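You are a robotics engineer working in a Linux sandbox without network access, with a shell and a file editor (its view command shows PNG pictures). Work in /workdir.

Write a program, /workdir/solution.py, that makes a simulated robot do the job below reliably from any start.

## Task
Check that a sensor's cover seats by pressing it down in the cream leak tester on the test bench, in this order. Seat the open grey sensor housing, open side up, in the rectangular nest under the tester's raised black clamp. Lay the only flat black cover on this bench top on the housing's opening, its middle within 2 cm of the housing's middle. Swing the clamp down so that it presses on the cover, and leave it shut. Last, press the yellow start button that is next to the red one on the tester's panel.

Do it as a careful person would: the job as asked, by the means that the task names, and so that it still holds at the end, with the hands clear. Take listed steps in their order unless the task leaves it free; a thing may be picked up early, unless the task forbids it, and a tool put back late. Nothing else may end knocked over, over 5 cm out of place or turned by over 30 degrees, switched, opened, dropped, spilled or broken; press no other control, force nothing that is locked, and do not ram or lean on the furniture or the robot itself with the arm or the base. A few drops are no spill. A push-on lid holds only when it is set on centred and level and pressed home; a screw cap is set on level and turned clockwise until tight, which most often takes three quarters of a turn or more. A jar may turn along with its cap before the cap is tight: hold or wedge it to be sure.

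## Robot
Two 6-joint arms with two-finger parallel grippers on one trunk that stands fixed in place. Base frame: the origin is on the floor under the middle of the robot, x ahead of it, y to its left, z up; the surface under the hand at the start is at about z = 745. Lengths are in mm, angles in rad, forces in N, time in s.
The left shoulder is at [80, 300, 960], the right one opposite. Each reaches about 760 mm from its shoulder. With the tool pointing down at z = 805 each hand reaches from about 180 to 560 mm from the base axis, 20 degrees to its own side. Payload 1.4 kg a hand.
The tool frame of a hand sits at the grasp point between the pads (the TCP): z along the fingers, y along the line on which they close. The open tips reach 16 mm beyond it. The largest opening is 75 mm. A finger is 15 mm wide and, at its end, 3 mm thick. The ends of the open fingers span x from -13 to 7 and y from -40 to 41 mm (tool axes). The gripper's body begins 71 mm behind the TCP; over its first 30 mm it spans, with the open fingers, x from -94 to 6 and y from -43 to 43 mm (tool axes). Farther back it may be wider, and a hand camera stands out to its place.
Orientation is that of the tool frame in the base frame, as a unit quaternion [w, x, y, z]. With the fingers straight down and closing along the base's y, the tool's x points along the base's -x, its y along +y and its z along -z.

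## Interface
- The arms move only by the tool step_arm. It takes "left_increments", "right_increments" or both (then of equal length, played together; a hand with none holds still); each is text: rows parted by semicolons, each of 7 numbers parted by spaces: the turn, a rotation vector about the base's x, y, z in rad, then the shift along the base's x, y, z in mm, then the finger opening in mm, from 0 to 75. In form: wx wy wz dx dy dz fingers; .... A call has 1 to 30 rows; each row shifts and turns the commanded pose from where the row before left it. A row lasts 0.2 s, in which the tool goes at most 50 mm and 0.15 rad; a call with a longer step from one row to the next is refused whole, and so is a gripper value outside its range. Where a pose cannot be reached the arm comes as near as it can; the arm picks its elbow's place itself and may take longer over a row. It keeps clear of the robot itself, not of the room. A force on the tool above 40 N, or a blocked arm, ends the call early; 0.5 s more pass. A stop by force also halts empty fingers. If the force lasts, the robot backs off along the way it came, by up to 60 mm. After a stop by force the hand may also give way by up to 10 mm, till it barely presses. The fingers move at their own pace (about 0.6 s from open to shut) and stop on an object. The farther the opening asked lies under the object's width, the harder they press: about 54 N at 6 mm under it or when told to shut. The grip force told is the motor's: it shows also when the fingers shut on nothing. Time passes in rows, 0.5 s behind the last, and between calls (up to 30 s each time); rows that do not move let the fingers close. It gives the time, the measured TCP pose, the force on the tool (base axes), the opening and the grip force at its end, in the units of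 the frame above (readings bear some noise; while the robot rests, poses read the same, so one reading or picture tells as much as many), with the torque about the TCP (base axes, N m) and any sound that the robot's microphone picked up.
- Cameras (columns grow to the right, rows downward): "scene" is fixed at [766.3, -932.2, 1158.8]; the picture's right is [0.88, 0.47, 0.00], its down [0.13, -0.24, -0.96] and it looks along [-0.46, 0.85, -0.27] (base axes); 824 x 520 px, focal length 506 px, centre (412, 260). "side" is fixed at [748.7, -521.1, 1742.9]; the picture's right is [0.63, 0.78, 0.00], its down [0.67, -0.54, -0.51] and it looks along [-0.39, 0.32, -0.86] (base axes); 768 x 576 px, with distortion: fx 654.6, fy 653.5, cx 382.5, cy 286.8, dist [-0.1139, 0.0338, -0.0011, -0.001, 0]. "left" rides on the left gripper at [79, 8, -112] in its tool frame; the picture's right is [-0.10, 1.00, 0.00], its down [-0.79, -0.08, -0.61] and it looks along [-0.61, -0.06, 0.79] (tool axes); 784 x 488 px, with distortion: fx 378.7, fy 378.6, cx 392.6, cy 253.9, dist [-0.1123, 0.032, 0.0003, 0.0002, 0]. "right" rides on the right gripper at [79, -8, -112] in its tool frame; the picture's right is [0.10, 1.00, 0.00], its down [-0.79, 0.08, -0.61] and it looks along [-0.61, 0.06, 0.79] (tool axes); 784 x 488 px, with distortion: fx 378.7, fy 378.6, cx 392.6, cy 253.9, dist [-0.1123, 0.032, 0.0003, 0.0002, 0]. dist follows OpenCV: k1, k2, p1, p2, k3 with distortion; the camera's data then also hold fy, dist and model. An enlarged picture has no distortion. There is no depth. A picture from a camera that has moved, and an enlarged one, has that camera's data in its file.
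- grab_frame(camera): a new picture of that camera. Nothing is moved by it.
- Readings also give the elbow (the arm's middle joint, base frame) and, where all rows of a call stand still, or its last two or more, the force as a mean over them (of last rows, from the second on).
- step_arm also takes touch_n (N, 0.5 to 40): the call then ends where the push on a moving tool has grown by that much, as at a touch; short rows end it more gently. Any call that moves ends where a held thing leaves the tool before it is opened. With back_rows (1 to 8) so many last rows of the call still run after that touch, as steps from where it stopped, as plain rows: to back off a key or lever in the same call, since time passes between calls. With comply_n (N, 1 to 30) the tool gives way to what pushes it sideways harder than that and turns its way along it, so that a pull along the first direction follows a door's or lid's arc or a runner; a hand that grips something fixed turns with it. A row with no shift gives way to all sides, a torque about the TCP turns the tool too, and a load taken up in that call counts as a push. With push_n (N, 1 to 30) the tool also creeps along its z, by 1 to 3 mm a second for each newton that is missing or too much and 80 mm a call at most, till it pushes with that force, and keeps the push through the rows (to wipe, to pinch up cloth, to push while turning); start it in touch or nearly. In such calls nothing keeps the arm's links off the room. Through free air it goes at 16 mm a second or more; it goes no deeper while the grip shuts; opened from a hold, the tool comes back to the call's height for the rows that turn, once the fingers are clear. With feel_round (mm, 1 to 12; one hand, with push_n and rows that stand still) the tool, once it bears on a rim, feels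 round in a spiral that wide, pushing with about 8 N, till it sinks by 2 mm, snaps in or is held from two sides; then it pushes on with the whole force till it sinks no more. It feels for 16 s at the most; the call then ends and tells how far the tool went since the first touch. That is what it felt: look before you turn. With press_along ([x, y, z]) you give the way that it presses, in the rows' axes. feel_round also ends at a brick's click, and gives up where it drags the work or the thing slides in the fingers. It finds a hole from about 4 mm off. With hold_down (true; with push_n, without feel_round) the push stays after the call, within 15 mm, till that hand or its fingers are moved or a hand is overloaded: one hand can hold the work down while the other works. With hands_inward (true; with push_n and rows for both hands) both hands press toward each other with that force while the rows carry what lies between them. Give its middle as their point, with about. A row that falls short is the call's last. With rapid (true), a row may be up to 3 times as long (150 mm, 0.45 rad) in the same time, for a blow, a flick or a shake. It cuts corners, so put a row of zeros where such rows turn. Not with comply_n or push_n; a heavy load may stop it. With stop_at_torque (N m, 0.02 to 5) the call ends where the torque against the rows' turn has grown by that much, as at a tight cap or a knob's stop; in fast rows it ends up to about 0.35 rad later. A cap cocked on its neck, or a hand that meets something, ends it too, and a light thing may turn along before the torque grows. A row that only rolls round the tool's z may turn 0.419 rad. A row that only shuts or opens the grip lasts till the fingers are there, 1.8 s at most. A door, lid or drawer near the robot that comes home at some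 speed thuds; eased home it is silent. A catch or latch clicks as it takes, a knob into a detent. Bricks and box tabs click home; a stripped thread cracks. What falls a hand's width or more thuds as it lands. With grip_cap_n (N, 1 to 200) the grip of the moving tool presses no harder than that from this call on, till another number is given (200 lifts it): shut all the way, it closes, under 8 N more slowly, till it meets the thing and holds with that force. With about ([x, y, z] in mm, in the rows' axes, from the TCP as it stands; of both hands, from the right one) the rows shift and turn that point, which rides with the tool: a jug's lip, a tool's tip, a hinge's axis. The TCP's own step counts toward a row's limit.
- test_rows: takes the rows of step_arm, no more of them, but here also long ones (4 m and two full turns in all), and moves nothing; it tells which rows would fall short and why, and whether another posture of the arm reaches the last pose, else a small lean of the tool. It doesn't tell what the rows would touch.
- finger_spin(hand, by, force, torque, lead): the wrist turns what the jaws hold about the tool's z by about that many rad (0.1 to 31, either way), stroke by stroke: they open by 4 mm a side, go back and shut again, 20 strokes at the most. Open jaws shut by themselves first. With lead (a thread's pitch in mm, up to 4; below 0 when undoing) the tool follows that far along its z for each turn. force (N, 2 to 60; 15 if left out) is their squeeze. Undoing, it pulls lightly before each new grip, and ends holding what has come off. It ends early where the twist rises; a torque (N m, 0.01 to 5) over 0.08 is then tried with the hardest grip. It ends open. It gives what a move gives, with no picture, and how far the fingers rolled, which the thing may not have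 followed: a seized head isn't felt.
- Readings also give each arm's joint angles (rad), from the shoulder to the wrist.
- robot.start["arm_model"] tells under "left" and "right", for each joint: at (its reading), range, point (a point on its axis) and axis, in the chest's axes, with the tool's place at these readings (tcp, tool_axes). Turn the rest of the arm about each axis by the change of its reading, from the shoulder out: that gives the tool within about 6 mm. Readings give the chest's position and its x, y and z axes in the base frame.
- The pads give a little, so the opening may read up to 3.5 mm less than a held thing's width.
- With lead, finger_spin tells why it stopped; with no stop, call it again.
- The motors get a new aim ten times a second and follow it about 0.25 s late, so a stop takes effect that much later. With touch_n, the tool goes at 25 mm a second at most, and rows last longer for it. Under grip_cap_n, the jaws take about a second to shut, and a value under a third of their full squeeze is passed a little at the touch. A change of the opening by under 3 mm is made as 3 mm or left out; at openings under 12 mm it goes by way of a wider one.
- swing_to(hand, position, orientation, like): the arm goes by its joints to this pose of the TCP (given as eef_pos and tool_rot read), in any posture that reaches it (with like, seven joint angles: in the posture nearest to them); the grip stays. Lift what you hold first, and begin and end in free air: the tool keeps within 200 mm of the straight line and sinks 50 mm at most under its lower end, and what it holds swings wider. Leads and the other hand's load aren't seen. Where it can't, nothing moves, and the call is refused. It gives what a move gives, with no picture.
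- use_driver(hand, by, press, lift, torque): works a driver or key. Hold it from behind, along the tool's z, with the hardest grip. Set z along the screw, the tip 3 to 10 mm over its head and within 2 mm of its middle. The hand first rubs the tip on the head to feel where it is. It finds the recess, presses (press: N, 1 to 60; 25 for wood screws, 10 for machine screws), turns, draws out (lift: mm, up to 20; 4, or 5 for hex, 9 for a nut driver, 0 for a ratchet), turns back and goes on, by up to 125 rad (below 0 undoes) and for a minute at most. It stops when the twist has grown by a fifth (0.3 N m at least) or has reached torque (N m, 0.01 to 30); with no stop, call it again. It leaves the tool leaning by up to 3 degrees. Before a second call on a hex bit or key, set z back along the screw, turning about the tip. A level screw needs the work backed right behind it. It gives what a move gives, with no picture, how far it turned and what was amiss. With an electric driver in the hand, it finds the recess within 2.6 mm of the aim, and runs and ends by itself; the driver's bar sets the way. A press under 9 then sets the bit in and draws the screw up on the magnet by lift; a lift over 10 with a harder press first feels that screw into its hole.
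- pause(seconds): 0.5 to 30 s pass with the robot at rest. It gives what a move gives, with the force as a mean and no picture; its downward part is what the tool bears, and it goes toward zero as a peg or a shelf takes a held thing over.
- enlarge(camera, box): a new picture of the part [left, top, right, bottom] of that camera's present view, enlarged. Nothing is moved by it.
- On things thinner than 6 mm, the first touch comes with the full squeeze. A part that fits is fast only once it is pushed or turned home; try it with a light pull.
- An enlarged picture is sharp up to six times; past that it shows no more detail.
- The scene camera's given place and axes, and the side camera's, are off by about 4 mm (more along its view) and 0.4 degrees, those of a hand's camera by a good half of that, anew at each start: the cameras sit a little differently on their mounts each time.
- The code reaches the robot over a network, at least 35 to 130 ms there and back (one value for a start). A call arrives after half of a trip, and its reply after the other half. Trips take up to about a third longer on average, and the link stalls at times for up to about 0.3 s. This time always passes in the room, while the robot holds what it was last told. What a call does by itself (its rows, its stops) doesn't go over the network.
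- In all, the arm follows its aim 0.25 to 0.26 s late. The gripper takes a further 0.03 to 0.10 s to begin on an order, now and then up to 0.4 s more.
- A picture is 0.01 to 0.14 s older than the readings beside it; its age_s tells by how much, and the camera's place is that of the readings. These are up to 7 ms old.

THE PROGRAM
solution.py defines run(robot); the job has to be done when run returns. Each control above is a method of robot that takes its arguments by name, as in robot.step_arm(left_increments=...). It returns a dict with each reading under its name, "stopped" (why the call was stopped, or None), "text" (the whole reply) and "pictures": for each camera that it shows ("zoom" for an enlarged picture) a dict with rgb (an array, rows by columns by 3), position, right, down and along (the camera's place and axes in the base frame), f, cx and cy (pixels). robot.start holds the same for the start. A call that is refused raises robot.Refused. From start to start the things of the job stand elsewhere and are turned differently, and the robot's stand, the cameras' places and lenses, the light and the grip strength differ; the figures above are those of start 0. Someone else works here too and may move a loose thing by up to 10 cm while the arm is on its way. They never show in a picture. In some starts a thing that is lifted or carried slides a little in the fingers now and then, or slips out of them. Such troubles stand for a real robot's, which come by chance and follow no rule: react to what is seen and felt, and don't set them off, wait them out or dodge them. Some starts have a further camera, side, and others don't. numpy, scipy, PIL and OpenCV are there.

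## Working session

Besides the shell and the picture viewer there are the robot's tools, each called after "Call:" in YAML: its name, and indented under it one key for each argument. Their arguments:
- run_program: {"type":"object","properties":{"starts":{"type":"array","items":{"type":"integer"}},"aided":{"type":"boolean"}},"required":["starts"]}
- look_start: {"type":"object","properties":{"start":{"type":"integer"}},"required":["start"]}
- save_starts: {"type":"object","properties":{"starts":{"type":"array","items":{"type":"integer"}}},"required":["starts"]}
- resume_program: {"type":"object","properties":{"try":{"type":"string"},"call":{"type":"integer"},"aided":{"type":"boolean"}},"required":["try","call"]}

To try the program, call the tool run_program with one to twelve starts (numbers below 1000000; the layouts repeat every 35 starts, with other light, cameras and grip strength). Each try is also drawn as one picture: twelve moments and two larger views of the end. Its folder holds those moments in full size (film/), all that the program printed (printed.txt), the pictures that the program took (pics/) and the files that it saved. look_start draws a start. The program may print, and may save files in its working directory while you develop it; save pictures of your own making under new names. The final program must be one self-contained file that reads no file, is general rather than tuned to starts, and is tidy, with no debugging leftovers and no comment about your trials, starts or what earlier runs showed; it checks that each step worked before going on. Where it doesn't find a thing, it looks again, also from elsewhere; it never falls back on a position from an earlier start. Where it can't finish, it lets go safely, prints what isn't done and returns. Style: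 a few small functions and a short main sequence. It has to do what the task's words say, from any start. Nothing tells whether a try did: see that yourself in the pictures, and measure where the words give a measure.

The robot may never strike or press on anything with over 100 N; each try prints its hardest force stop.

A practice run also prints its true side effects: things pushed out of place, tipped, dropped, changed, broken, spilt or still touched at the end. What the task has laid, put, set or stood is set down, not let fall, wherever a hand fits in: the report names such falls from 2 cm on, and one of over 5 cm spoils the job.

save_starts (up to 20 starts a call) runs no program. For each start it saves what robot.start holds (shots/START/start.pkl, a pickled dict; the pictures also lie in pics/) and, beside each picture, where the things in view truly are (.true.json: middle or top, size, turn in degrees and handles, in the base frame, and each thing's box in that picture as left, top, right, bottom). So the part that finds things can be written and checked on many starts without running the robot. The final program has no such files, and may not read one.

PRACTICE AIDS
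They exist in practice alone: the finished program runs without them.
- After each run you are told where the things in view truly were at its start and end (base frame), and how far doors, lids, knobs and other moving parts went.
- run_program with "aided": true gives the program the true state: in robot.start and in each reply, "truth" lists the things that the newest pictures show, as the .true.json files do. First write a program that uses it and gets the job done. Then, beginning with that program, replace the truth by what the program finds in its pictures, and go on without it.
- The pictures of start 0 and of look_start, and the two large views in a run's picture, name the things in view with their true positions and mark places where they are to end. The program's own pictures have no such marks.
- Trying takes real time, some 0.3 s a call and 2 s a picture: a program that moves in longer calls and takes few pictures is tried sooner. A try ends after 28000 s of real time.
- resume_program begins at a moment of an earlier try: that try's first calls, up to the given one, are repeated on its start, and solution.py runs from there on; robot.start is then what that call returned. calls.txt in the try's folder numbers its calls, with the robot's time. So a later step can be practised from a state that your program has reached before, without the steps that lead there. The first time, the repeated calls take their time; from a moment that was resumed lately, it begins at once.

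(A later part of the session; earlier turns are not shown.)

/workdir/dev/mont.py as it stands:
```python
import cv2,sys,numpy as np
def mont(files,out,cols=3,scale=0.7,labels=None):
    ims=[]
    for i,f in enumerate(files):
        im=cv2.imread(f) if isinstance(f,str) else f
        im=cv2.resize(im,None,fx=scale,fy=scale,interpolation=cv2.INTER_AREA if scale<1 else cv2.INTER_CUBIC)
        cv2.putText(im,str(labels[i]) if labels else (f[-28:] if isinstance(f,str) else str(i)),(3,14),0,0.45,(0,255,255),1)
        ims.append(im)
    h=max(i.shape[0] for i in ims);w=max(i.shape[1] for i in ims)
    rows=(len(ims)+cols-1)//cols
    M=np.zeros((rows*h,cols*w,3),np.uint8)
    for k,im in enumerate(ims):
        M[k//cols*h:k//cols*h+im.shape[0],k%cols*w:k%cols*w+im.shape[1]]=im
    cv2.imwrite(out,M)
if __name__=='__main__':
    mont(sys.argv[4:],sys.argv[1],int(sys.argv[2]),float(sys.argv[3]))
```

```bash
cd /workdir && cat dev/debug.py && cat dev/build.sh && cat dev/show.py && cat runs/011_start12/trace.txt | cut -c1-220
```

```text
# ---- development logging (not part of the final program)
import pickle as _pk, sys as _sys, time as _time, traceback as _tb
np.set_printoptions(precision=1, suppress=True, linewidth=200)
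_LOG = []; _OUT = []; _VIEWS = []
def _p(*a): _OUT.append(' '.join(str(x) for x in a))
def _d(T):
    if T is None: return 'None'
    return '(%.1f %.1f %.1f | yaw %.1f tilt %.1f)' % (*T[:3, 3], np.degrees(np.arctan2(-T[0, 1], T[1, 1])), np.degrees(np.arccos(min(1, abs(T[2, 2])))))
def _short(x):
    if isinstance(x, np.ndarray) and x.shape == (4, 4): return _d(x)
    if isinstance(x, Shape): return x.name
    if isinstance(x, Arm): return x.side
    if isinstance(x, View): return 'v%d' % getattr(x, 'n', -1)
    if isinstance(x, (tuple, list)): return '[' + ', '.join(_short(y) for y in x) + ']'
    if isinstance(x, (float, np.floating)): return '%.2f' % x
    return str(x)
def _wrap(name, enter=False):
    if name not in globals(): return
    f = globals()[name]
    def g(*a, **k):
        if enter: _p('>>', name, *[_short(x) for x in a])
        t = _time.time(); r = f(*a, **k)
        _p('<<' if enter else '  ', name, *([] if enter else [_short(x) for x in a]), '->', _short(r), '%.1fs' % (_time.time() - t) if _time.time() - t > 1.5 else ''); return r
    globals()[name] = g
for _n in ('take', 'put', 'steer', 'let_go', 'bring', 'search', 'shut_clamp', 'press_start', 'sweep_clamp'): _wrap(_n, True)
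for _n in ('plan', 'find', 'lies_at', 'clamp_angle', 'start_button'): _wrap(_n)
_match = match
def match(view, part, guess, *a, **k):
    r = _match(view, part, guess, *a, **k)
    if hasattr(view, 'rec'): view.rec['match'].append((part.name, guess, r[0], r[1], a, _sys._getframe(1).f_code.co_name))
    if _sys._getframe(1).f_code.co_name in ('spot', 'in_hand'):
        _p('    match', part.name, _d(r[0]), 'q %.2f' % r[1], 'top %.2f %.2f' % top_spread(view, r[0], part.height), 'in tool', (inv(view.hand) @ r[0])[:3, 3])
    return r
_snap = Arm.snapshot
def _snapshot(self):
    v = _snap(self); v.n = len(_VIEWS) + 1
    v.rec = dict(n=v.n, side=self.side, shot=dict(v.shot), hand0=v.hand.copy(), hand=v.hand.copy(), mount=self.mount, w=self.reading('gripper_width'), joints=self.joints, match=[], by=_sys._getframe(2).f_code.co_name, truth=_LAST.get('truth'), blockers=[])
    _VIEWS.append(v.rec); return v
Arm.snapshot = _snapshot
_cal = Arm.calibrate
_fit = fit; _Q = [0]
def fit(*a, **k):
    r = _fit(*a, **k); _Q[0] = r[2]; return r
def _calibrate(self, view):
    h = view.hand.copy(); r = _cal(self, view); s = step_to(view.hand, h)
    view.rec.update(hand=view.hand.copy(), hand0=h, ok=r, q=_Q[0], blockers=[(b.name, p) for b, p in view.blockers])
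    _p('  look v%d' % view.n, self.side, _d(view.hand), 'fix q %.2f' % _Q[0], *(('corr', s[:3], s[3:] / DEGREE, 'play', self.play[:3], 'off', self.offsets / DEGREE) if r else ()))
    return r
Arm.calibrate = _calibrate
_move = Arm.move
def _mv(self, *path, **k):
    r = _move(self, *path, **k); e = step_to(path[-1], self.pose)
    _p('     move', self.side[0], len(path), _d(path[-1]), 'err', e[:3], '%.1f' % (norm(e[3:]) / DEGREE), 'F', np.round(self.reading('ft_force')), 'w', self.reading('gripper_width'), 't', self.reply['clock'])
    return r
Arm.move = _mv
_LAST = {}
class _Robot:
    def __init__(s, r): s.r = r; s.start = r.start; s.Refused = r.Refused; s.n = 0
    def __getattr__(s, name):
        f = getattr(s.r, name)
        def g(**k):
            r = f(**k); s.n += 1
            if 'truth' in r: _LAST['truth'] = r['truth']
            heard = [l for l in r['text'].split('\n') if 'heard' in l]
            if r.get('stopped') or heard: _p('  !! call', s.n, r.get('stopped'), heard)
            _LOG.append((name, k, {a: b for a, b in r.items() if a != 'pictures'})); return r
        return g
_run = run
def run(robot):
    try: _run(_Robot(robot))
    except Exception: _p(_tb.format_exc()); print(_tb.format_exc()[-600:])
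    open('trace.txt', 'w').write('\n'.join(_OUT) + '\n')
    for v in _VIEWS: v['shot']['rgb'] = cv2.imencode('.png', v['shot']['rgb'])[1]
    _pk.dump(dict(views=_VIEWS, calls=_LOG, start={k: v for k, v in robot.start.items() if k != 'pictures'}), open('log.pkl', 'wb'))
#!/bin/sh
cd /workdir && cat dev/core.py dev/debug.py > solution.py && python3 -c "import solution"
import sys,pickle,glob; sys.path.insert(0,'dev')
from core import *
import core
from mont import mont
SH=dict(fixture=FIXTURE,housing=HOUSING,cover=COVER)
def load(run):
    d=run if '/' in run else glob.glob(f'runs/{run}*')[0]
    return pickle.load(open(d+'/log.pkl','rb'))
def view(r,key='hand'):
    shot=dict(r['shot']); shot['rgb']=cv2.imdecode(shot['rgb'],1); v=View(shot,r[key].copy(),r['mount'],r['w']); v.blockers=[(SH[n],p) for n,p in r['blockers'] if n in SH]; return v
def over(im,v,shape,pose,col):
    s=v.visible(shape,pose)
    if len(s):
        for p in v.traces(s,pose)[0]: im[int(round(p[1])),int(round(p[0]))]=col
def picture(r):
    v=view(r); im=v.shot['rgb'][...,::-1].copy(); over(im,v,FIXTURE,np.eye(4),(0,255,255) if r.get('ok') else (255,128,0))
    if r['match']:
        m=max(r['match'],key=lambda m:m[3]); over(im,v,SH[m[0]],m[2],(0,0,255))
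    return im
if __name__=='__main__':
    L=load(sys.argv[1]); ns=[int(a) for a in sys.argv[2:]]
    mont([picture(L['views'][n-1]) for n in ns],'dev/m1.png',2 if len(ns)<=4 else 3,1 if len(ns)<=4 else 0.68,ns)
     move r 1 (296.7 -150.0 285.7 | yaw -0.0 tilt 12.0) err [-0.4  0.4  1.5] 0.4 F [-1. -2. -5.] w 75.0 t 3.0
  look v1 right (-258.4 -69.1 272.3 | yaw 0.3 tilt 11.0) fix q 0.70 corr [  6.9  19.  -11.8] [-1.9  0.7 -2.2] play [ 0.3  0.5 -1.7] off [ 0.5  1.4 -0.2  0.2  1.3  0.9]
>> bring [right, left] housing (0.0 0.0 30.0 | yaw 90.0 tilt 0.0) v1 []
    match housing (-8.1 12.4 31.2 | yaw 93.4 tilt 5.7) q 0.00 top 0.27 -0.62 in tool [-201.1   87.   281.8]
>> search [right, left] housing v1 []
   find v1 housing -> (-73.7 251.7 1.9 | yaw 30.1 tilt 3.1) 
<< search -> (-73.7 251.7 1.9 | yaw 30.1 tilt 3.1) 
   lies_at (-73.7 251.7 1.9 | yaw 30.1 tilt 3.1) (0.0 0.0 30.0 | yaw 90.0 tilt 0.0) -> False 
   plan [right, left] housing (-73.7 251.7 1.9 | yaw 30.1 tilt 3.1) (0.0 0.0 30.0 | yaw 90.0 tilt 0.0) -> [left, (-0.0 0.0 26.0 | yaw -0.0 tilt 0.0), (-145.0 105.0 0.0 | yaw 80.0 tilt 0.0)] 
     move r 1 (-188.4 -217.1 166.3 | yaw 1.1 tilt 2.2) err [ 2.  -1.2  1.2] 0.1 F [-4.  0. -0.] w 75.0 t 7.9
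>> take left housing (-73.7 251.7 1.9 | yaw 30.1 tilt 3.1) (-0.0 0.0 26.0 | yaw -0.0 tilt 0.0) []
     move l 1 (-74.9 251.1 104.9 | yaw 30.1 tilt 3.1) err [ 0.7 -1.6 -0.7] 0.3 F [-7.  2. -1.] w 75.0 t 10.5
  look v2 left (-75.7 252.7 105.6 | yaw 29.8 tilt 3.1) fix q 0.58
    match housing (-83.4 243.0 -3.0 | yaw 31.6 tilt 2.3) q 0.42 top 0.69 -0.34 in tool [ 17.4  -4.  107.8]
<< take -> False 4.6s
>> let_go left
     move l 1 (-75.7 252.7 120.6 | yaw 29.8 tilt 3.1) err [1.4 0.5 5.6] 0.9 F [-4.  2. -1.] w 75.0 t 12.2
     move l 1 (-75.7 252.7 120.6 | yaw 29.8 tilt 3.1) err [-0.2 -0.9  0.8] 0.4 F [-3.  0. -2.] w 75.0 t 13.4
     move l 2 (-75.7 252.7 175.6 | yaw 29.8 tilt 3.1) err [ 2.2 -0.4  5.7] 0.8 F [-8.  3. -3.] w 75.0 t 15.8
<< let_go -> None 6.2s
  look v3 left (-77.8 253.1 169.9 | yaw 29.8 tilt 2.6) fix q 0.53
    match housing (0.0 0.0 30.0 | yaw 90.0 tilt 0.0) q 0.00 top inf inf in tool [  64.3 -259.1  135.6]
>> search [right, left] housing v3 []
   find v3 housing -> (-104.5 232.2 -2.2 | yaw 31.3 tilt 2.8) 
<< search -> (-104.5 232.2 -2.2 | yaw 31.3 tilt 2.8) 
   lies_at (-104.5 232.2 -2.2 | yaw 31.3 tilt 2.8) (0.0 0.0 30.0 | yaw 90.0 tilt 0.0) -> False 
   plan [right, left] housing (-104.5 232.2 -2.2 | yaw 31.3 tilt 2.8) (0.0 0.0 30.0 | yaw 90.0 tilt 0.0) -> [right, (-8.0 0.0 27.4 | yaw -0.0 tilt 30.0), (0.0 0.0 30.0 | yaw 90.0 tilt 0.0)] 
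     move l 1 (-201.0 381.8 182.4 | yaw 0.4 tilt 0.9) err [-1.1 -0.   1.2] 0.2 F [ 7. -0.  2.] w 75.0 t 21.0
>> take right housing (-104.5 232.2 -2.2 | yaw 31.3 tilt 2.8) (-8.0 0.0 27.4 | yaw -0.0 tilt 30.0) []
     move r 1 (-110.0 228.2 98.9 | yaw 31.3 tilt 27.5) err [-0.8  3.1  5.7] 0.5 F [-3. -4.  0.] w 75.0 t 26.1
  look v4 right (-109.1 225.1 93.2 | yaw 31.0 tilt 27.0) fix q 0.25
    match housing (-114.6 225.8 -3.2 | yaw 32.2 tilt 2.8) q 0.01 top 0.07 -0.30 in tool [47.7  1.6 84. ]
<< take -> False 8.2s
>> let_go right
     move r 1 (-109.1 225.1 108.2 | yaw 31.0 tilt 27.0) err [-1.6 -3.5 -6.7] 2.1 F [ 0.  0. -4.] w 75.0 t 27.8
     move r 1 (-109.1 225.1 108.2 | yaw 31.0 tilt 27.0) err [ -7.  -10.1 -19.9] 5.0 F [-4. -5.  1.] w 75.0 t 29.3
     move r 1 (-109.1 225.1 108.2 | yaw 31.0 tilt 27.0) err [ 8.9  8.3 18.2] 2.8 F [-8. -9. -1.] w 75.0 t 31.1
     move r 2 (-109.1 225.1 163.2 | yaw 31.0 tilt 27.0) err [13.8 14.7 85.2] 5.1 F [-19. -21.  -5.] w 75.0 t 31.9
<< let_go -> None 9.6s
  look v5 right (-122.9 210.4 78.0 | yaw 31.1 tilt 22.2) fix q 0.67
    match housing (0.0 0.0 30.0 | yaw 90.0 tilt 0.0) q 0.00 top inf inf in tool [  22.3 -243.1   45.5]
>> search [right, left] housing v5 []
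   find v5 housing -> (-99.3 346.5 -2.4 | yaw 30.6 tilt 3.5) 
<< search -> (-99.3 346.5 -2.4 | yaw 30.6 tilt 3.5) 
   lies_at (-99.3 346.5 -2.4 | yaw 30.6 tilt 3.5) (0.0 0.0 30.0 | yaw 90.0 tilt 0.0) -> False 
   plan [right, left] housing (-99.3 346.5 -2.4 | yaw 30.6 tilt 3.5) (0.0 0.0 30.0 | yaw 90.0 tilt 0.0) -> [left, (-0.0 0.0 26.0 | yaw -0.0 tilt 0.0), (-145.0 105.0 0.0 | yaw 80.0 tilt 0.0)] 
     move r 1 (-188.4 -217.1 166.3 | yaw 1.1 tilt 2.2) err [ -8.9  -9.6 -17.2] 3.8 F [ 2.  1. -2.] w 75.0 t 39.0
>> take left housing (-99.3 346.5 -2.4 | yaw 30.6 tilt 3.5) (-0.0 0.0 26.0 | yaw -0.0 tilt 0.0) []
     move l 1 (-100.1 345.1 100.6 | yaw 30.6 tilt 3.5) err [-0.7 -1.9 -1.3] 0.2 F [-9.  0. -1.] w 75.0 t 41.3
  look v6 left (-99.4 347.0 101.9 | yaw 30.8 tilt 3.4) fix q 0.00
    match housing (-103.8 324.0 -6.5 | yaw 35.6 tilt 5.2) q 0.20 top 0.60 -0.26 in tool [ 21.3 -20.5 106.9]
<< take -> False 4.7s
>> let_go left
     move l 1 (-99.4 347.0 116.9 | yaw 30.8 tilt 3.4) err [0.1 1.7 3.1] 0.6 F [ 1.  1. -3.] w 75.0 t 43.0
     move l 1 (-99.4 347.0 116.9 | yaw 30.8 tilt 3.4) err [-0.5  0.9  0.9] 0.2 F [ 4.  0. -1.] w 75.0 t 44.2
     move l 2 (-99.4 347.0 171.9 | yaw 30.8 tilt 3.4) err [ 0.9 -0.4  1. ] 0.3 F [ 2.  0. -2.] w 75.0 t 46.5
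<< let_go -> None 8.2s
  look v7 left (-100.3 347.5 170.9 | yaw 30.8 tilt 3.3) fix q 0.00
    match housing (0.0 0.0 30.0 | yaw 90.0 tilt 0.0) q 0.00 top inf inf in tool [  98.3 -353.9  125.5]
>> search [right, left] housing v7 []
   find v7 housing -> (-110.1 306.8 -7.2 | yaw 31.7 tilt 3.3) 
<< search -> (-110.1 306.8 -7.2 | yaw 31.7 tilt 3.3) 
   lies_at (-110.1 306.8 -7.2 | yaw 31.7 tilt 3.3) (0.0 0.0 30.0 | yaw 90.0 tilt 0.0) -> False 
   plan [right, left] housing (-110.1 306.8 -7.2 | yaw 31.7 tilt 3.3) (0.0 0.0 30.0 | yaw 90.0 tilt 0.0) -> [left, (-0.0 0.0 26.0 | yaw -0.0 tilt 0.0), (-145.0 105.0 0.0 | yaw 80.0 tilt 0.0)] 
>> take left housing (-110.1 306.8 -7.2 | yaw 31.7 tilt 3.3) (-0.0 0.0 26.0 | yaw -0.0 tilt 0.0) []
     move l 1 (-109.1 307.8 95.8 | yaw 31.7 tilt 3.3) err [-1.6 -2.5 -4.5] 0.5 F [-0.  0.  3.] w 75.0 t 50.7
  look v8 left (-107.5 310.3 100.3 | yaw 32.1 tilt 3.0) fix q 0.00
    match housing (-107.0 308.9 -6.9 | yaw 31.5 tilt 4.2) q 0.93 top 0.68 -0.45 in tool [ -5.    0.1 107.1]
     move l 2 (-105.6 310.1 41.0 | yaw 31.5 tilt 4.2) err [2.  2.2 0.4] 0.3 F [ 1. -0.  1.] w 75.0 t 53.1
  look v9 left (-107.6 307.9 40.7 | yaw 31.4 tilt 4.4) fix q 0.00
    match housing (-102.6 311.9 -7.2 | yaw 31.7 tilt 4.3) q 0.90 top 0.66 -0.63 in tool [-10.    1.3  47.2]
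     move l 1 (-101.0 312.9 40.7 | yaw 31.7 tilt 4.3) err [1.2 2.1 0.3] 0.4 F [-9.  1.  0.] w 75.0 t 54.4
     move l 1 (-101.0 312.9 40.7 | yaw 31.7 tilt 4.3) err [ 0.1  0.9 -0.1] 0.4 F [-8. -0.  0.] w 75.0 t 55.5
     move l 1 (-101.0 312.9 18.7 | yaw 31.7 tilt 4.3) err [-0.6 -1.8 -0.9] 0.2 F [ 0. -0.  2.] w 75.0 t 57.1
     move l 1 (-101.0 312.9 18.7 | yaw 31.7 tilt 4.3) err [ 0.8 -1.1  0.1] 0.2 F [-0. -1.  1.] w 75.0 t 58.2
  look v10 left (-101.7 314.0 18.6 | yaw 31.7 tilt 4.3) fix q 0.00
    match housing (-100.9 313.3 -6.6 | yaw 31.9 tilt 4.2) q 0.95 top 0.72 -0.65 in tool [-2.2 -1.2 25.2]
     move l 1 (-101.6 314.2 33.0 | yaw 31.7 tilt 4.4) err [ 2.9 -0.4  4.6] 0.7 F [ 0. -0. -3.] w 51.3 t 61.1
  look v11 left (-104.4 314.6 28.4 | yaw 31.9 tilt 4.9) fix q 0.00
    match housing (-103.4 313.1 3.5 | yaw 32.2 tilt 4.8) q 0.87 top 0.64 -0.69 in tool [-2.2 -2.1 24.8]
<< take -> True 27.1s
>> put left (-145.0 105.0 0.0 | yaw 80.0 tilt 0.0) []
     move l 1 (-104.4 314.6 71.0 | yaw 31.9 tilt 4.9) err [ 1.6 -0.1  2.3] 0.6 F [ 0.  0. -3.] w 51.3 t 62.7
     move l 1 (-147.4 103.3 70.8 | yaw 79.7 tilt 0.1) err [ 1.4 -1.8 -0.7] 0.2 F [-5.  4.  0.] w 51.3 t 65.7
  look v12 left (-148.9 105.1 71.6 | yaw 79.6 tilt 0.1) fix q 0.39
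    match housing (-146.5 106.9 46.7 | yaw 80.1 tilt 0.3) q 0.79 top 0.74 -1.08 in tool [-2.2 -2.1 24.9]
     move l 1 (-147.5 103.3 36.9 | yaw 79.6 tilt 0.3) err [-0.   0.1 -1.9] 0.1 F [-1. -0.  2.] w 51.3 t 67.7
     move l 1 (-147.5 103.3 36.9 | yaw 79.6 tilt 0.3) err [0.2 0.5 0.6] 0.1 F [0. 0. 1.] w 51.3 t 68.8
>> steer left (-145.0 105.0 7.0 | yaw 80.0 tilt 0.0) 6 []
     move l 1 (-147.5 103.3 31.9 | yaw 79.6 tilt 0.3) err [ 0.9 -0.5  0.1] 0.2 F [-2.  1.  2.] w 51.3 t 70.0
  look v13 left (-148.4 103.8 31.8 | yaw 79.7 tilt 0.1) fix q 0.43
    match housing (-145.9 105.3 7.1 | yaw 80.2 tilt 0.2) q 0.81 top 0.79 -1.05 in tool [-2.  -2.2 24.7]
<< steer -> True 3.4s
>> steer left (-145.0 105.0 -4.0 | yaw 80.0 tilt 0.0) 6 []
     move l 1 (-147.6 103.4 20.7 | yaw 79.5 tilt 0.2) err [-0.6  0.6 -0.9] 0.3 F [-3.  2.  2.] w 51.3 t 71.6
     move l 1 (-147.6 103.4 20.7 | yaw 79.5 tilt 0.2) err [-0.9  0.4 -0.2] 0.1 F [1. 0. 1.] w 51.3 t 72.7
  look v14 left (-146.7 103.0 20.8 | yaw 79.4 tilt 0.3) fix q 0.00
    match housing (-144.2 104.3 -3.6 | yaw 79.9 tilt 0.3) q 0.78 top 0.78 -1.07 in tool [-1.8 -2.1 24.4]
<< steer -> True 6.4s
<< put -> True 27.6s
>> let_go left
     move l 1 (-146.4 102.9 42.5 | yaw 79.5 tilt 0.3) err [ 1.9 -1.8  5.4] 0.8 F [ 1. -1. -3.] w 60.3 t 76.0
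     move l 1 (-146.4 102.9 42.5 | yaw 79.5 tilt 0.3) err [-0.3  0.2  0.5] 0.3 F [ 2. -1. -2.] w 60.3 t 77.1
     move l 2 (-146.4 102.9 97.5 | yaw 79.5 tilt 0.3) err [ 0.6 -0.7  2.4] 0.4 F [-1.  1. -3.] w 60.3 t 79.5
<< let_go -> None 11.4s
  look v15 left (-146.7 103.4 95.5 | yaw 79.4 tilt 0.1) fix q 0.27
    match housing (-3.2 -4.0 22.4 | yaw 91.6 tilt 17.2) q 0.53 top inf inf in tool [  79.3 -160.7   73.2]
>> search [right, left] housing v15 []
   find v15 housing -> None 
     move l 1 (-201.0 381.8 182.4 | yaw 0.4 tilt 0.9) err [-1.4  0.  -0.8] 0.4 F [ 4. -1.  0.] w 75.0 t 85.5
     move r 1 (-233.3 -60.0 285.7 | yaw -0.0 tilt 12.0) err [ -5.7  -8.5 -14.2] 3.0 F [-4. -2. -3.] w 75.0 t 88.2
  look v16 right (-215.0 -47.8 304.5 | yaw -0.8 tilt 12.3) fix q 0.77 corr [12.6  3.7  4.7] [-0.6  2.4 -0.6] play [5.5 1.5 0.6] off [ 0.3  2.6 -1.6  1.9  0.8  0.2]
   find v16 housing -> (-123.0 112.0 -6.0 | yaw 77.6 tilt 2.1) 
<< search -> (-123.0 112.0 -6.0 | yaw 77.6 tilt 2.1) 13.8s
   lies_at (-123.0 112.0 -6.0 | yaw 77.6 tilt 2.1) (0.0 0.0 30.0 | yaw 90.0 tilt 0.0) -> False 
   plan [right, left] housing (-123.0 112.0 -6.0 | yaw 77.6 tilt 2.1) (0.0 0.0 30.0 | yaw 90.0 tilt 0.0) -> [right, (-0.0 0.0 26.0 | yaw -0.0 tilt 0.0), (0.0 0.0 30.0 | yaw -90.0 tilt 0.0)] 
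>> take right housing (-123.0 112.0 -6.0 | yaw 77.6 tilt 2.1) (-0.0 0.0 26.0 | yaw -0.0 tilt 0.0) []
     move r 1 (-123.9 111.6 97.0 | yaw 77.6 tilt 2.1) err [ 0.1 -3.6 -3.2] 0.9 F [-7. -8. -2.] w 75.0 t 93.8
  look v17 right (-124.1 115.2 100.2 | yaw 77.1 tilt 2.9) fix q 0.60
    match housing (-139.3 113.0 -12.9 | yaw 77.7 tilt 2.7) q 0.91 top 0.76 -0.56 in tool [  8.8  19.  112.2]
     move r 2 (-140.5 112.4 35.0 | yaw 77.7 tilt 2.7) err [ 1.4 -2.2  4.2] 0.8 F [3. 2. 1.] w 75.0 t 96.4
  look v18 right (-141.9 114.6 30.8 | yaw 78.5 tilt 2.6) fix q 0.00
    match housing (-142.7 113.2 -13.0 | yaw 77.6 tilt 2.3) q 0.85 top 0.63 -0.80 in tool [ 2.7  2.2 43.7]
     move r 1 (-143.3 112.4 35.0 | yaw 77.6 tilt 2.3) err [ 2.9 -0.8  2.3] 0.9 F [ 4.  6. -1.] w 75.0 t 97.8
     move r 1 (-143.3 112.4 35.0 | yaw 77.6 tilt 2.3) err [0.7 0.3 1.5] 0.6 F [ 2.  2. -1.] w 75.0 t 98.9
     move r 1 (-143.3 112.4 13.0 | yaw 77.6 tilt 2.3) err [ -1.2  -2.4 -13. ] 0.9 F [-4. -4.  6.] w 75.0 t 100.5
     move r 1 (-143.3 112.4 13.0 | yaw 77.6 tilt 2.3) err [ -1.6  -2.3 -13.3] 0.9 F [-1.  0.  5.] w 75.0 t 101.8
     move r 1 (-143.3 112.4 13.0 | yaw 77.6 tilt 2.3) err [ -1.7  -2.4 -12.2] 0.8 F [-3.  0. 10.] w 74.7 t 103.2
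  look v19 right (-141.6 114.7 25.2 | yaw 77.5 tilt 3.1) fix q 0.00
    match housing (-141.7 111.7 -15.9 | yaw 77.3 tilt 2.3) q 0.82 top 0.62 -0.84 in tool [ 5.   0.4 40.9]
     move r 1 (-140.8 113.7 30.4 | yaw 77.5 tilt 2.8) err [ 2.1  4.5 10.4] 1.4 F [-4. -3.  0.] w 51.0 t 106.0
  look v20 right (-142.8 109.2 20.0 | yaw 77.3 tilt 1.7) fix q 0.00
    match housing (-145.9 107.0 -7.8 | yaw 77.6 tilt 3.6) q 0.68 top 0.69 -0.91 in tool [ 3.7  2.5 27.7]
<< take -> True 33.2s
>> put right (0.0 0.0 30.0 | yaw -90.0 tilt 0.0) []
     move r 1 (-142.8 109.2 73.8 | yaw 77.3 tilt 1.7) err [ 4.5  4.4 18.5] 1.9 F [ 0. -1. -2.] w 51.0 t 107.9
     move r 1 (-77.1 -4.5 73.6 | yaw -90.3 tilt 1.9) err [ 4.  -3.5  1.2] 1.5 F [ 8.  3. -1.] w 51.0 t 116.7
  look v21 right (-81.1 -1.0 72.4 | yaw -90.4 tilt 2.1) fix q 0.44
    match housing (-79.5 2.9 44.4 | yaw -90.1 tilt 1.1) q 0.72 top 0.70 -1.10 in tool [ 3.6  2.5 28. ]
     move r 1 (-76.8 -4.4 75.7 | yaw -90.2 tilt 2.3) err [ 3.5 -3.8  2.4] 0.9 F [-2. -0. -1.] w 51.0 t 118.0
     move r 1 (-76.8 -4.4 75.7 | yaw -90.2 tilt 2.3) err [ 2.  -4.4  0.6] 0.7 F [ 2.  2. -2.] w 51.0 t 119.1
     move r 1 (-76.8 -4.4 75.7 | yaw -90.2 tilt 2.3) err [ 2.  -4.4  0.6] 0.7 F [ 2.  1. -2.] w 51.0 t 120.3
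     move r 1 (-76.8 -4.4 75.7 | yaw -90.2 tilt 2.3) err [ 0.9 -2.9 -0.3] 0.7 F [ 2.  1. -1.] w 51.0 t 121.4
     move r 1 (-1.8 -4.4 75.7 | yaw -90.2 tilt 2.3) err [ 3.6 -7.2 -4.7] 0.8 F [-16.  -4.  -0.] w 51.0 t 123.6
>> steer right (0.0 0.0 42.8 | yaw -90.0 tilt 0.0) 2 []
     move r 1 (-1.8 -4.4 70.7 | yaw -90.2 tilt 2.3) err [ 7.  -8.7  2.5] 1.2 F [2. 2. 2.] w 51.0 t 124.9
     move r 1 (-1.8 -4.4 70.7 | yaw -90.2 tilt 2.3) err [-0.4 -8.5  5.4] 0.8 F [-5. -2. -1.] w 51.0 t 126.3
     move r 1 (-1.8 -4.4 70.7 | yaw -90.2 tilt 2.3) err [-1.7 -7.7  4.8] 1.0 F [-9. -2. -5.] w 51.0 t 127.6
  look v22 right (-0.0 3.3 65.9 | yaw -90.1 tilt 2.4) fix q 0.33
    match housing (2.1 8.1 38.3 | yaw -89.9 tilt 1.2) q 0.73 top 0.69 -1.15 in tool [ 3.7  2.4 27.7]
     move r 1 (-1.7 -4.5 70.5 | yaw -90.3 tilt 2.4) err [ 4.4 -4.6  4.3] 0.7 F [-8. -3. -4.] w 51.0 t 129.1
     move r 1 (-1.7 -4.5 70.5 | yaw -90.3 tilt 2.4) err [ 5.5 -4.3  3.4] 1.0 F [ 1.  1. -3.] w 51.0 t 130.3
     move r 1 (-1.7 -4.5 70.5 | yaw -90.3 tilt 2.4) err [ 7.  -3.8  3.7] 1.3 F [-7. -1. -4.] w 51.0 t 131.4
  look v23 right (-8.6 -0.7 66.8 | yaw -89.4 tilt 2.9) fix q 0.41
    match housing (-7.5 3.4 38.9 | yaw -89.1 tilt 1.6) q 0.64 top 0.69 -1.16 in tool [ 3.5  2.5 27.9]
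    match housing (-7.5 3.4 38.9 | yaw -89.1 tilt 1.6) q 0.64 top 0.69 -1.16 in tool [ 3.5  2.5 27.9]
     move r 1 (-1.7 -4.5 70.5 | yaw -90.3 tilt 2.4) err [ 4.  -4.8  3.8] 0.8 F [ 8.  4. -0.] w 51.0 t 133.1
     move r 1 (-1.7 -4.5 70.5 | yaw -90.3 tilt 2.4) err [ 6.9 -3.8  3.4] 1.5 F [-10.  -3.  -5.] w 51.0 t 134.2
     move r 1 (-1.7 -4.5 70.5 | yaw -90.3 tilt 2.4) err [ 6.  -4.1  3.5] 1.2 F [-14.  -4.  -5.] w 51.0 t 135.7
  look v24 right (-7.6 -0.4 67.0 | yaw -89.6 tilt 3.0) fix q 0.37
    match housing (-6.4 3.6 39.0 | yaw -89.3 tilt 1.4) q 0.63 top 0.68 -1.15 in tool [ 3.3  2.5 28. ]
    match housing (-6.4 3.6 39.0 | yaw -89.3 tilt 1.4) q 0.63 top 0.68 -1.15 in tool [ 3.3  2.5 28. ]
     move r 1 (-1.7 -4.5 70.5 | yaw -90.3 tilt 2.4) err [ 5.7 -4.7  3.5] 1.1 F [-14.  -4.  -6.] w 51.0 t 137.3
     move r 1 (-1.7 -4.5 70.5 | yaw -90.3 tilt 2.4) err [ 5.6 -4.7  3.2] 1.2 F [-7. -2. -4.] w 51.0 t 138.6
     move r 1 (-1.7 -4.5 70.5 | yaw -90.3 tilt 2.4) err [ 5.2 -4.9  2.4] 1.0 F [-0.  0. -6.] w 51.0 t 140.0
  look v25 right (-6.8 0.4 68.0 | yaw -89.6 tilt 2.8) fix q 0.39
    match housing (-5.5 4.6 40.3 | yaw -89.2 tilt 1.0) q 0.71 top 0.70 -1.17 in tool [ 3.5  2.5 27.7]
     move r 1 (-1.8 -4.5 70.4 | yaw -90.3 tilt 2.6) err [ 5.  -5.2  2.5] 0.9 F [ 6.  3. -5.] w 51.0 t 141.3
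     move r 1 (-1.8 -4.5 70.4 | yaw -90.3 tilt 2.6) err [ 4.5 -5.2  2.6] 0.6 F [ 4.  3. -4.] w 51.0 t 142.4
     move r 1 (-1.8 -4.5 70.4 | yaw -90.3 tilt 2.6) err [ 5.9 -4.7  2.4] 0.8 F [-8. -3. -7.] w 51.0 t 143.6
  look v26 right (-7.6 0.3 68.0 | yaw -89.6 tilt 2.7) fix q 0.39
    match housing (-5.9 4.4 40.0 | yaw -89.2 tilt 0.6) q 0.67 top 0.69 -1.15 in tool [ 3.2  2.6 28.1]
    match housing (-5.9 4.4 40.0 | yaw -89.2 tilt 0.6) q 0.67 top 0.69 -1.15 in tool [ 3.2  2.6 28.1]
<< steer -> False 44.8s
<< put -> False 78.2s
>> let_go right
     move r 1 (-8.5 0.1 85.9 | yaw -89.7 tilt 2.9) err [ 2.  -0.2 15.5] 1.6 F [ -8.  -1. -11.] w 60.6 t 147.0
     move r 1 (-8.5 0.1 85.9 | yaw -89.7 tilt 2.9) err [ 0.5  0.2 14. ] 1.4 F [  4.   2. -13.] w 60.3 t 148.5
     move r 1 (-8.5 0.1 85.9 | yaw -89.7 tilt 2.9) err [ 2.   0.3 12.3] 1.5 F [  7.   3. -17.] w 60.6 t 150.1
  !! call 105 stopped in row 4 (right hand): the force on the tool passed its limit at 40 N (the readings are from after the stop); the commanded pose is now the measured one []
     move r 2 (-38.5 0.1 140.9 | yaw -89.7 tilt 2.9) err [-29.3  -4.2  77. ] 1.7 F [ 4.  1. -1.] w 60.0 t 151.4
<< let_go -> None 14.6s
  look v27 right (-13.6 2.7 63.5 | yaw -90.5 tilt 2.2) fix q 0.37
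    match housing (-3.9 8.5 29.4 | yaw 94.7 tilt 0.5) q 0.57 top 0.64 -1.09 in tool [ 5.1 10.7 34. ]
>> search [right, left] housing v27 []
   find v27 housing -> None 
     move r 2 (-233.3 -60.0 285.7 | yaw -0.0 tilt 12.0) err [ 4.7  1.7 -3.3] 1.1 F [-4. -1. -4.] w 75.0 t 159.1
  look v28 right (-234.6 -59.0 292.5 | yaw 0.2 tilt 11.2) fix q 0.77 corr [3.4 2.6 3.5] [-0.5  1.   0.3] play [5.1 1.8 1.2] off [ 0.2  3.4 -2.8  3.3  0.5 -0.2]
   find v28 housing -> (-2.0 12.9 35.2 | yaw 93.9 tilt 7.1) 
<< search -> (-2.0 12.9 35.2 | yaw 93.9 tilt 7.1) 13.0s
   lies_at (-2.0 12.9 35.2 | yaw 93.9 tilt 7.1) (0.0 0.0 30.0 | yaw 90.0 tilt 0.0) -> False 
   plan [right, left] housing (-2.0 12.9 35.2 | yaw 93.9 tilt 7.1) (0.0 0.0 30.0 | yaw 90.0 tilt 0.0) -> [right, (-0.0 0.0 26.0 | yaw -0.0 tilt 0.0), (0.0 0.0 30.0 | yaw -90.0 tilt 0.0)] 
>> take right housing (-2.0 12.9 35.2 | yaw 93.9 tilt 7.1) (-0.0 0.0 26.0 | yaw -0.0 tilt 0.0) []
     move r 1 (-33.7 10.2 138.0 | yaw 93.9 tilt 7.1) err [ 4.6  0.6 -3.4] 1.0 F [0. 0. 0.] w 75.0 t 164.8
  look v29 right (-38.3 9.5 141.4 | yaw 93.7 tilt 7.8) fix q 0.25
    match housing (-3.9 8.5 39.2 | yaw 93.7 tilt 8.1) q 0.61 top 1.12 -0.67 in tool [ 14.3 -25.2 103.9]
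<< take -> False 10.2s
>> let_go right
     move r 1 (-38.3 9.5 156.4 | yaw 93.7 tilt 7.8) err [0.8 1.1 0.8] 0.1 F [-6. -2. -2.] w 75.0 t 166.5
     move r 2 (-38.3 9.5 211.4 | yaw 93.7 tilt 7.8) err [-38.6 -21.9  -7.4] 10.8 F [-13.  -6.  -9.] w 75.0 t 168.9
<< let_go -> None 6.7s
  look v30 right (3.1 31.3 219.8 | yaw 92.5 tilt 19.0) fix q 0.74 corr [-1.1 -1.9  4.3] [ 0.3 -0.1 -0.2] play [ 1.2 -0.   1.6] off [ 0.1  2.5 -1.9  3.5  0.3 -0.4]
    match housing (0.7 5.2 35.7 | yaw 93.9 tilt 2.9) q 0.82 top 0.43 -0.61 in tool [ 60.6  52.  167.9]
   lies_at (0.7 5.2 35.7 | yaw 93.9 tilt 2.9) (0.0 0.0 30.0 | yaw 90.0 tilt 0.0) -> False 
   plan [right, left] housing (0.7 5.2 35.7 | yaw 93.9 tilt 2.9) (0.0 0.0 30.0 | yaw 90.0 tilt 0.0) -> [right, (-2.8 0.0 27.0 | yaw -0.0 tilt 10.0), (0.0 0.0 30.0 | yaw 90.0 tilt 0.0)] 
>> take right housing (0.7 5.2 35.7 | yaw 93.9 tilt 2.9) (-2.8 0.0 27.0 | yaw -0.0 tilt 10.0) []
     move r 2 (-28.5 1.2 138.3 | yaw 93.9 tilt 12.7) err [28.6 15.  11.4] 8.1 F [-7. -3. -2.] w 75.0 t 173.8
  look v31 right (-57.2 -13.9 126.9 | yaw 95.0 tilt 12.1) fix q 0.26
    match housing (-8.0 -1.3 35.0 | yaw 93.8 tilt 4.8) q 0.71 top 0.68 -0.76 in tool [  4.9 -62.5  84.1]
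     move r 2 (-7.9 -6.3 82.5 | yaw 93.8 tilt 14.8) err [13.1  3.5 -2.1] 3.5 F [-8. -2.  1.] w 74.7 t 176.3
  look v32 right (-21.0 -9.8 84.5 | yaw 95.2 tilt 13.0) fix q 0.36
    match housing (-6.6 2.1 32.0 | yaw 90.4 tilt 6.3) q 0.46 top 1.05 -0.84 in tool [  1.3 -17.2  53. ]
<< take -> False 12.4s
>> let_go right
     move r 1 (-21.0 -9.8 99.5 | yaw 95.2 tilt 13.0) err [0.8 0.3 5.4] 0.8 F [-7. -1. -0.] w 75.0 t 178.0
     move r 1 (-21.0 -9.8 99.5 | yaw 95.2 tilt 13.0) err [0.6 0.2 3.2] 0.7 F [-1. -0. -0.] w 75.0 t 179.2
     move r 1 (-21.0 -9.8 99.5 | yaw 95.2 tilt 13.0) err [0.6 0.6 3.5] 0.6 F [-1.  0. -1.] w 75.0 t 180.3
     move r 2 (-51.0 -9.8 154.5 | yaw 95.2 tilt 13.0) err [-9.2 -2.   0.9] 2.3 F [-11.  -6.  -2.] w 75.0 t 182.9
<< let_go -> None 11.6s
  look v33 right (-42.2 -6.9 154.1 | yaw 96.3 tilt 12.8) fix q 0.67
    match housing (-6.5 7.0 25.5 | yaw 93.7 tilt 1.6) q 0.82 top 0.68 -0.76 in tool [ 18.8 -36.8 127.6]
   lies_at (-6.5 7.0 25.5 | yaw 93.7 tilt 1.6) (0.0 0.0 30.0 | yaw 90.0 tilt 0.0) -> False 
   plan [right, left] housing (-6.5 7.0 25.5 | yaw 93.7 tilt 1.6) (0.0 0.0 30.0 | yaw 90.0 tilt 0.0) -> [right, (-2.8 0.0 27.0 | yaw -0.0 tilt 10.0), (0.0 0.0 30.0 | yaw 90.0 tilt 0.0)] 
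>> take right housing (-6.5 7.0 25.5 | yaw 93.7 tilt 1.6) (-2.8 0.0 27.0 | yaw -0.0 tilt 10.0) []
     move r 1 (-36.6 3.5 128.1 | yaw 93.7 tilt 11.5) err [-8.7 -0.6 -1.2] 2.5 F [-5. -3. -2.] w 75.0 t 186.6
  look v34 right (-28.0 4.2 129.3 | yaw 95.1 tilt 11.4) fix q 0.63
    match housing (-7.1 7.8 24.9 | yaw 94.0 tilt 1.6) q 0.77 top 0.63 -0.82 in tool [ 18.6 -16.1 103.7]
     move r 2 (-6.9 4.2 72.6 | yaw 94.0 tilt 11.6) err [ 4.4 -4.  -9.9] 1.5 F [-16.  -5.   2.] w 74.7 t 189.2
  look v35 right (-11.3 8.3 82.5 | yaw 95.2 tilt 10.7) fix q 0.60
    match housing (1.9 18.4 25.3 | yaw 93.6 tilt 5.8) q 0.63 top 0.63 -1.00 in tool [  1.8 -14.2  57.8]
<< take -> False 10.1s
>> let_go right
     move r 1 (-11.3 8.3 97.5 | yaw 95.2 tilt 10.7) err [ 6.4  1.  17.5] 2.5 F [-16.  -6.  -4.] w 74.7 t 191.0
     move r 1 (-11.3 8.3 97.5 | yaw 95.2 tilt 10.7) err [ 5.1  1.9 14.2] 2.3 F [-7. -1. -2.] w 74.7 t 192.8
     move r 1 (-11.3 8.3 97.5 | yaw 95.2 tilt 10.7) err [5.8 2.3 8.3] 2.0 F [-12.  -5.  -6.] w 74.7 t 194.4
     move r 2 (-41.3 8.3 152.5 | yaw 95.2 tilt 10.7) err [-25.2  -7.8 -24.6] 7.5 F [-9. -5. -3.] w 75.0 t 197.0
<< let_go -> None 14.6s
  look v36 right (-11.4 17.7 183.7 | yaw 95.5 tilt 14.7) fix q 0.69 corr [5.2 0.7 6.6] [ 0.5 -0.4 -0.3] play [3.9 0.6 4.7] off [ 0.1  1.8 -1.5  3.8  0.1 -0.6]
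```

```bash
cd /workdir && sed -n 326,490p dev/core.py
```

```text
    return (colour[..., 1] > 1.35 * colour[..., 0]) & (colour[..., 1] > colour[..., 2])


def likely_poses(view, shape, places, yaws, count):
    """The level poses at distinct places whose outline matches the picture best."""
    pixels = view.pixels(places + (0, 0, shape.outline[:, 0, 2].max()))
    places = places[(lookup(view.free, pixels[None])[0] > 0.5)
                    & ~is_mat(lookup(view.colour, pixels[None])[0])]
    if not len(places):
        return []
    blur = np.clip(900 / np.median(norm(places - view.camera[:3, 3], axis=1)), 2, 4)
    slopes, poses, scores = view.slopes(blur), [], []
    for yaw in yaws:
        poses.append(np.tile(level(0, 0, 0, yaw), (len(places), 1, 1)))
        poses[-1][:, :3, 3] = places
        scores.append(edge_match(view, slopes, shape.outline, poses[-1]))
    poses, scores, best = np.concatenate(poses), np.concatenate(scores), []
    while len(best) < count and scores.max() > 0.35:
        best.append(poses[scores.argmax()])
        scores[norm(poses[:, :2, 3] - best[-1][:2, 3], axis=1) < 12] = 0
    return best


def top_spread(view, pose, height):
    """How patchy a part's top is beyond a smooth shading, and how bright it is beside the mat."""
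    spots = np.array(list(product(range(-32, 33, 4), range(-22, 23, 4), [height])), float)
    pixels = view.pixels(apply(pose, spots))
    seen = lookup(view.free, pixels) > 0.9
    if seen.mean() < 0.3:
        return np.inf, np.inf
    tones, spots = lookup(view.tones, pixels)[seen, 0], spots[seen]
    tones = np.minimum(tones, np.percentile(tones, 94))
    patches = tones - spots @ np.linalg.lstsq(spots, tones, rcond=None)[0]
    mat = view.tones[..., 0][is_mat(view.colour) & (view.free > 0)]
    brightness = np.median(tones) - np.percentile(mat, 75) if len(mat) > 500 else -1
    return np.ptp(np.percentile(patches, (8, 92))), brightness


def match(view, part, guess, loose=False, span=9):
    """The part's pose near a guess and the quality of the match, which is 0 for anything else."""
    height, lean = (10, 10) if loose else (4, 2)
    doubt = np.diag([15, 15, height, lean * DEGREE, lean * DEGREE, 10 * DEGREE]) ** 2
    step, _, quality = fit(view, part, guess, doubt, span)
    pose = nudged(guess, step)
    spread, brightness = top_spread(view, pose, part.height)
    looks_black = spread < 0.3 and brightness < -0.35
    return pose, quality * (looks_black == part.plain)


def support(x, y):
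    """The height of what lies under points of the bench."""
    def over(box):
        return (box[0, 0] < x) & (x < box[1, 0]) & (box[0, 1] < y) & (y < box[1, 1])
    return np.select([over(NEST), over(PLATE)], [FLOOR + 3, PLATE[1, 2]], 0)


def is_near_fixture(pose):
    return clearance(pose[None, :3, 3], PLATE[None]) < 50


def spot(view, part, guess, span=9):
    """The part's pose if the picture shows it near the guess, else None."""
    pose, quality = match(view, part, guess, is_near_fixture(guess), span)
    return pose if quality > GOOD_MATCH else None


def find(view, part):
    """The part's pose wherever on the bench the picture shows it, else None."""
    x, y = np.array(list(product(range(-215, 160, 4), range(-480, 440, 4))), float).T
    places = np.c_[x, y, support(x, y)]
    places = places[~blocked(places + (0, 0, part.height), view.camera[:3, 3], FURNITURE[2:])]
    found = [match(view, part, guess, is_near_fixture(guess), 4.5)
             for guess in likely_poses(view, part, places, range(0, 180, 6), 8)]
    pose, quality = max(found, key=lambda result: result[1], default=(None, 0))
    return pose if quality > GOOD_MATCH else None


# ------------------------------------------------------------------------------------ arms

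FRICTION = np.array([0.1, 0.45, 0.2, 0.15, 0.2, 0.2]) * DEGREE   # by which each joint trails
LIMIT_MARGIN = np.array([3, 3, 12, 3, 3, 3]) * DEGREE
PLAY = np.diag([2.5, 2.5, 2.5, 0.6 * DEGREE, 0.6 * DEGREE, 0.6 * DEGREE]) ** 2


class Arm:
    """One arm: where its hand truly is, and how to bring it to a pose in the work frame."""

    def __init__(self, robot, side):
        model = robot.start["arm_model"][side]
        chest = np.array(robot.start["chest position"])
        self.robot, self.side, self.reply = robot, side, robot.start
        self.real = [i for i, (low, high) in enumerate(model["range"]) if high > low]
        self.zero, limits, points, axes = (np.array(model[key], float)[self.real]
                                           for key in ("at", "range", "point", "axis"))
        self.limits, self.points, self.axes = limits.T, points + chest, axes / norm(axes, axis=1)[:, None]
        self.tool = frame(model["tcp"] + chest, cv2.Rodrigues(np.array(model["tool_axes"]).T)[0])
        self.stand = frame((0, 0, -BENCH_HEIGHT))           # the base frame in the work frame
        self.offsets, self.play = np.zeros(6), np.zeros(6)  # lasting and passing reading errors
        self.home = self.command = self.joints
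        hand, slope = self.chain(self.joints)
        self.mount = inv(hand) @ camera_pose(robot.start["pictures"][side])
        self.opening, self.load, self.held = WIDE, None, None
        self.doubt = np.diag([0.0] * 6 + [12, 12, 4, 2 * DEGREE]) ** 2
        self.doubt[:6, :6] = inv(np.eye(6) / (3 * DEGREE) ** 2 + slope[:3].T @ slope[:3] / 5 ** 2)

    def reading(self, name):
        return self.reply[f"{self.side}_{name}"]

    @property
    def joints(self):
        return np.array(self.reading("joint angles"))[self.real]

    @property
    def pose(self):
        return self.locate(self.joints)[0]

    def chain(self, joints, link=np.eye(4)):
        """The hand's pose at these joint angles, and how it changes with each of them."""
        points, axes = [], []
        for point, axis, angle in zip(self.points, self.axes, joints - self.zero):
            points.append(apply(link, point))
            axes.append(link[:3, :3] @ axis)
            hinge = frame(turn=axis * angle)
            hinge[:3, 3] = point - hinge[:3, :3] @ point
            link = link @ hinge
        pose = link @ self.tool
        return pose, np.c_[np.cross(axes, pose[:3, 3] - points), axes].T

    def locate(self, joints):
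        pose, slope = self.chain(joints + self.offsets, self.stand)
        return nudged(pose, self.play), slope

    def bearing(self, pose):
        """The direction from the shoulder to the hand, and the hand's yaw beside it."""
        x, y = (pose[:3, 3] - apply(self.stand, self.points[0]))[:2]
        direction, yaw = np.arctan2(y, x), np.arctan2(-pose[0, 1], pose[1, 1])
        return direction, (yaw - direction + np.pi) % (2 * np.pi) - np.pi

    def solve(self, goal, joints=None):
        """The joint angles that come nearest to a pose, and by how far they miss it."""
        if joints is None:
            direction, yaw = self.bearing(goal)
            joints = np.r_[direction, self.zero[1:5], -yaw]
        low, high = self.limits[0] + LIMIT_MARGIN, self.limits[1] - LIMIT_MARGIN
        scale, joints = np.array([1, 1, 1, 150, 150, 150]), np.clip(joints, low, high)
        for _ in range(25):
            pose, slope = self.locate(joints)
            error, slope = step_to(goal, pose) * scale, slope * scale[:, None]
            pull = slope.T @ error
            slope[:, ((joints <= low) & (pull < 0)) | ((joints >= high) & (pull > 0))] = 0
            change = np.linalg.solve(slope.T @ slope + 25 * np.eye(6), slope.T @ error)
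            joints = np.clip(joints + change / max(1, abs(change).max() / 0.4), low, high)
            if abs(change).max() < 3e-4:
                break
        return joints, norm(error)

    def between(self, start, goal, pace):
        """Poses along a straight line, easing in and out and turning the way the wrist allows."""
        turn = sum(self.bearing(goal)) - sum(self.bearing(start))
        rest = step_to(nudged(goal, np.r_[np.zeros(5), -turn]), start)
        count = int(max(norm(rest[:3]), 250 * np.hypot(turn, norm(rest[3:]))) / pace) + 3
        shares = 0.5 - 0.5 * np.cos(np.pi * np.arange(1, count + 1) / count)
        return [nudged(nudged(start, rest * share), np.r_[np.zeros(5), turn * share]) for share in shares]

    def send(self, aims):
```

```bash
cd /workdir && python3 dev/show.py 011_start12 1 2 3 4 5 6 7 12 15 && ls runs/011_start12 && cat runs/011_start12/printed.txt | tail -30
```

```text
calls.txt
film
film.png
log.pkl
pics
printed.txt
solution.py
trace.txt
Not done: the housing would not stay in its place
```

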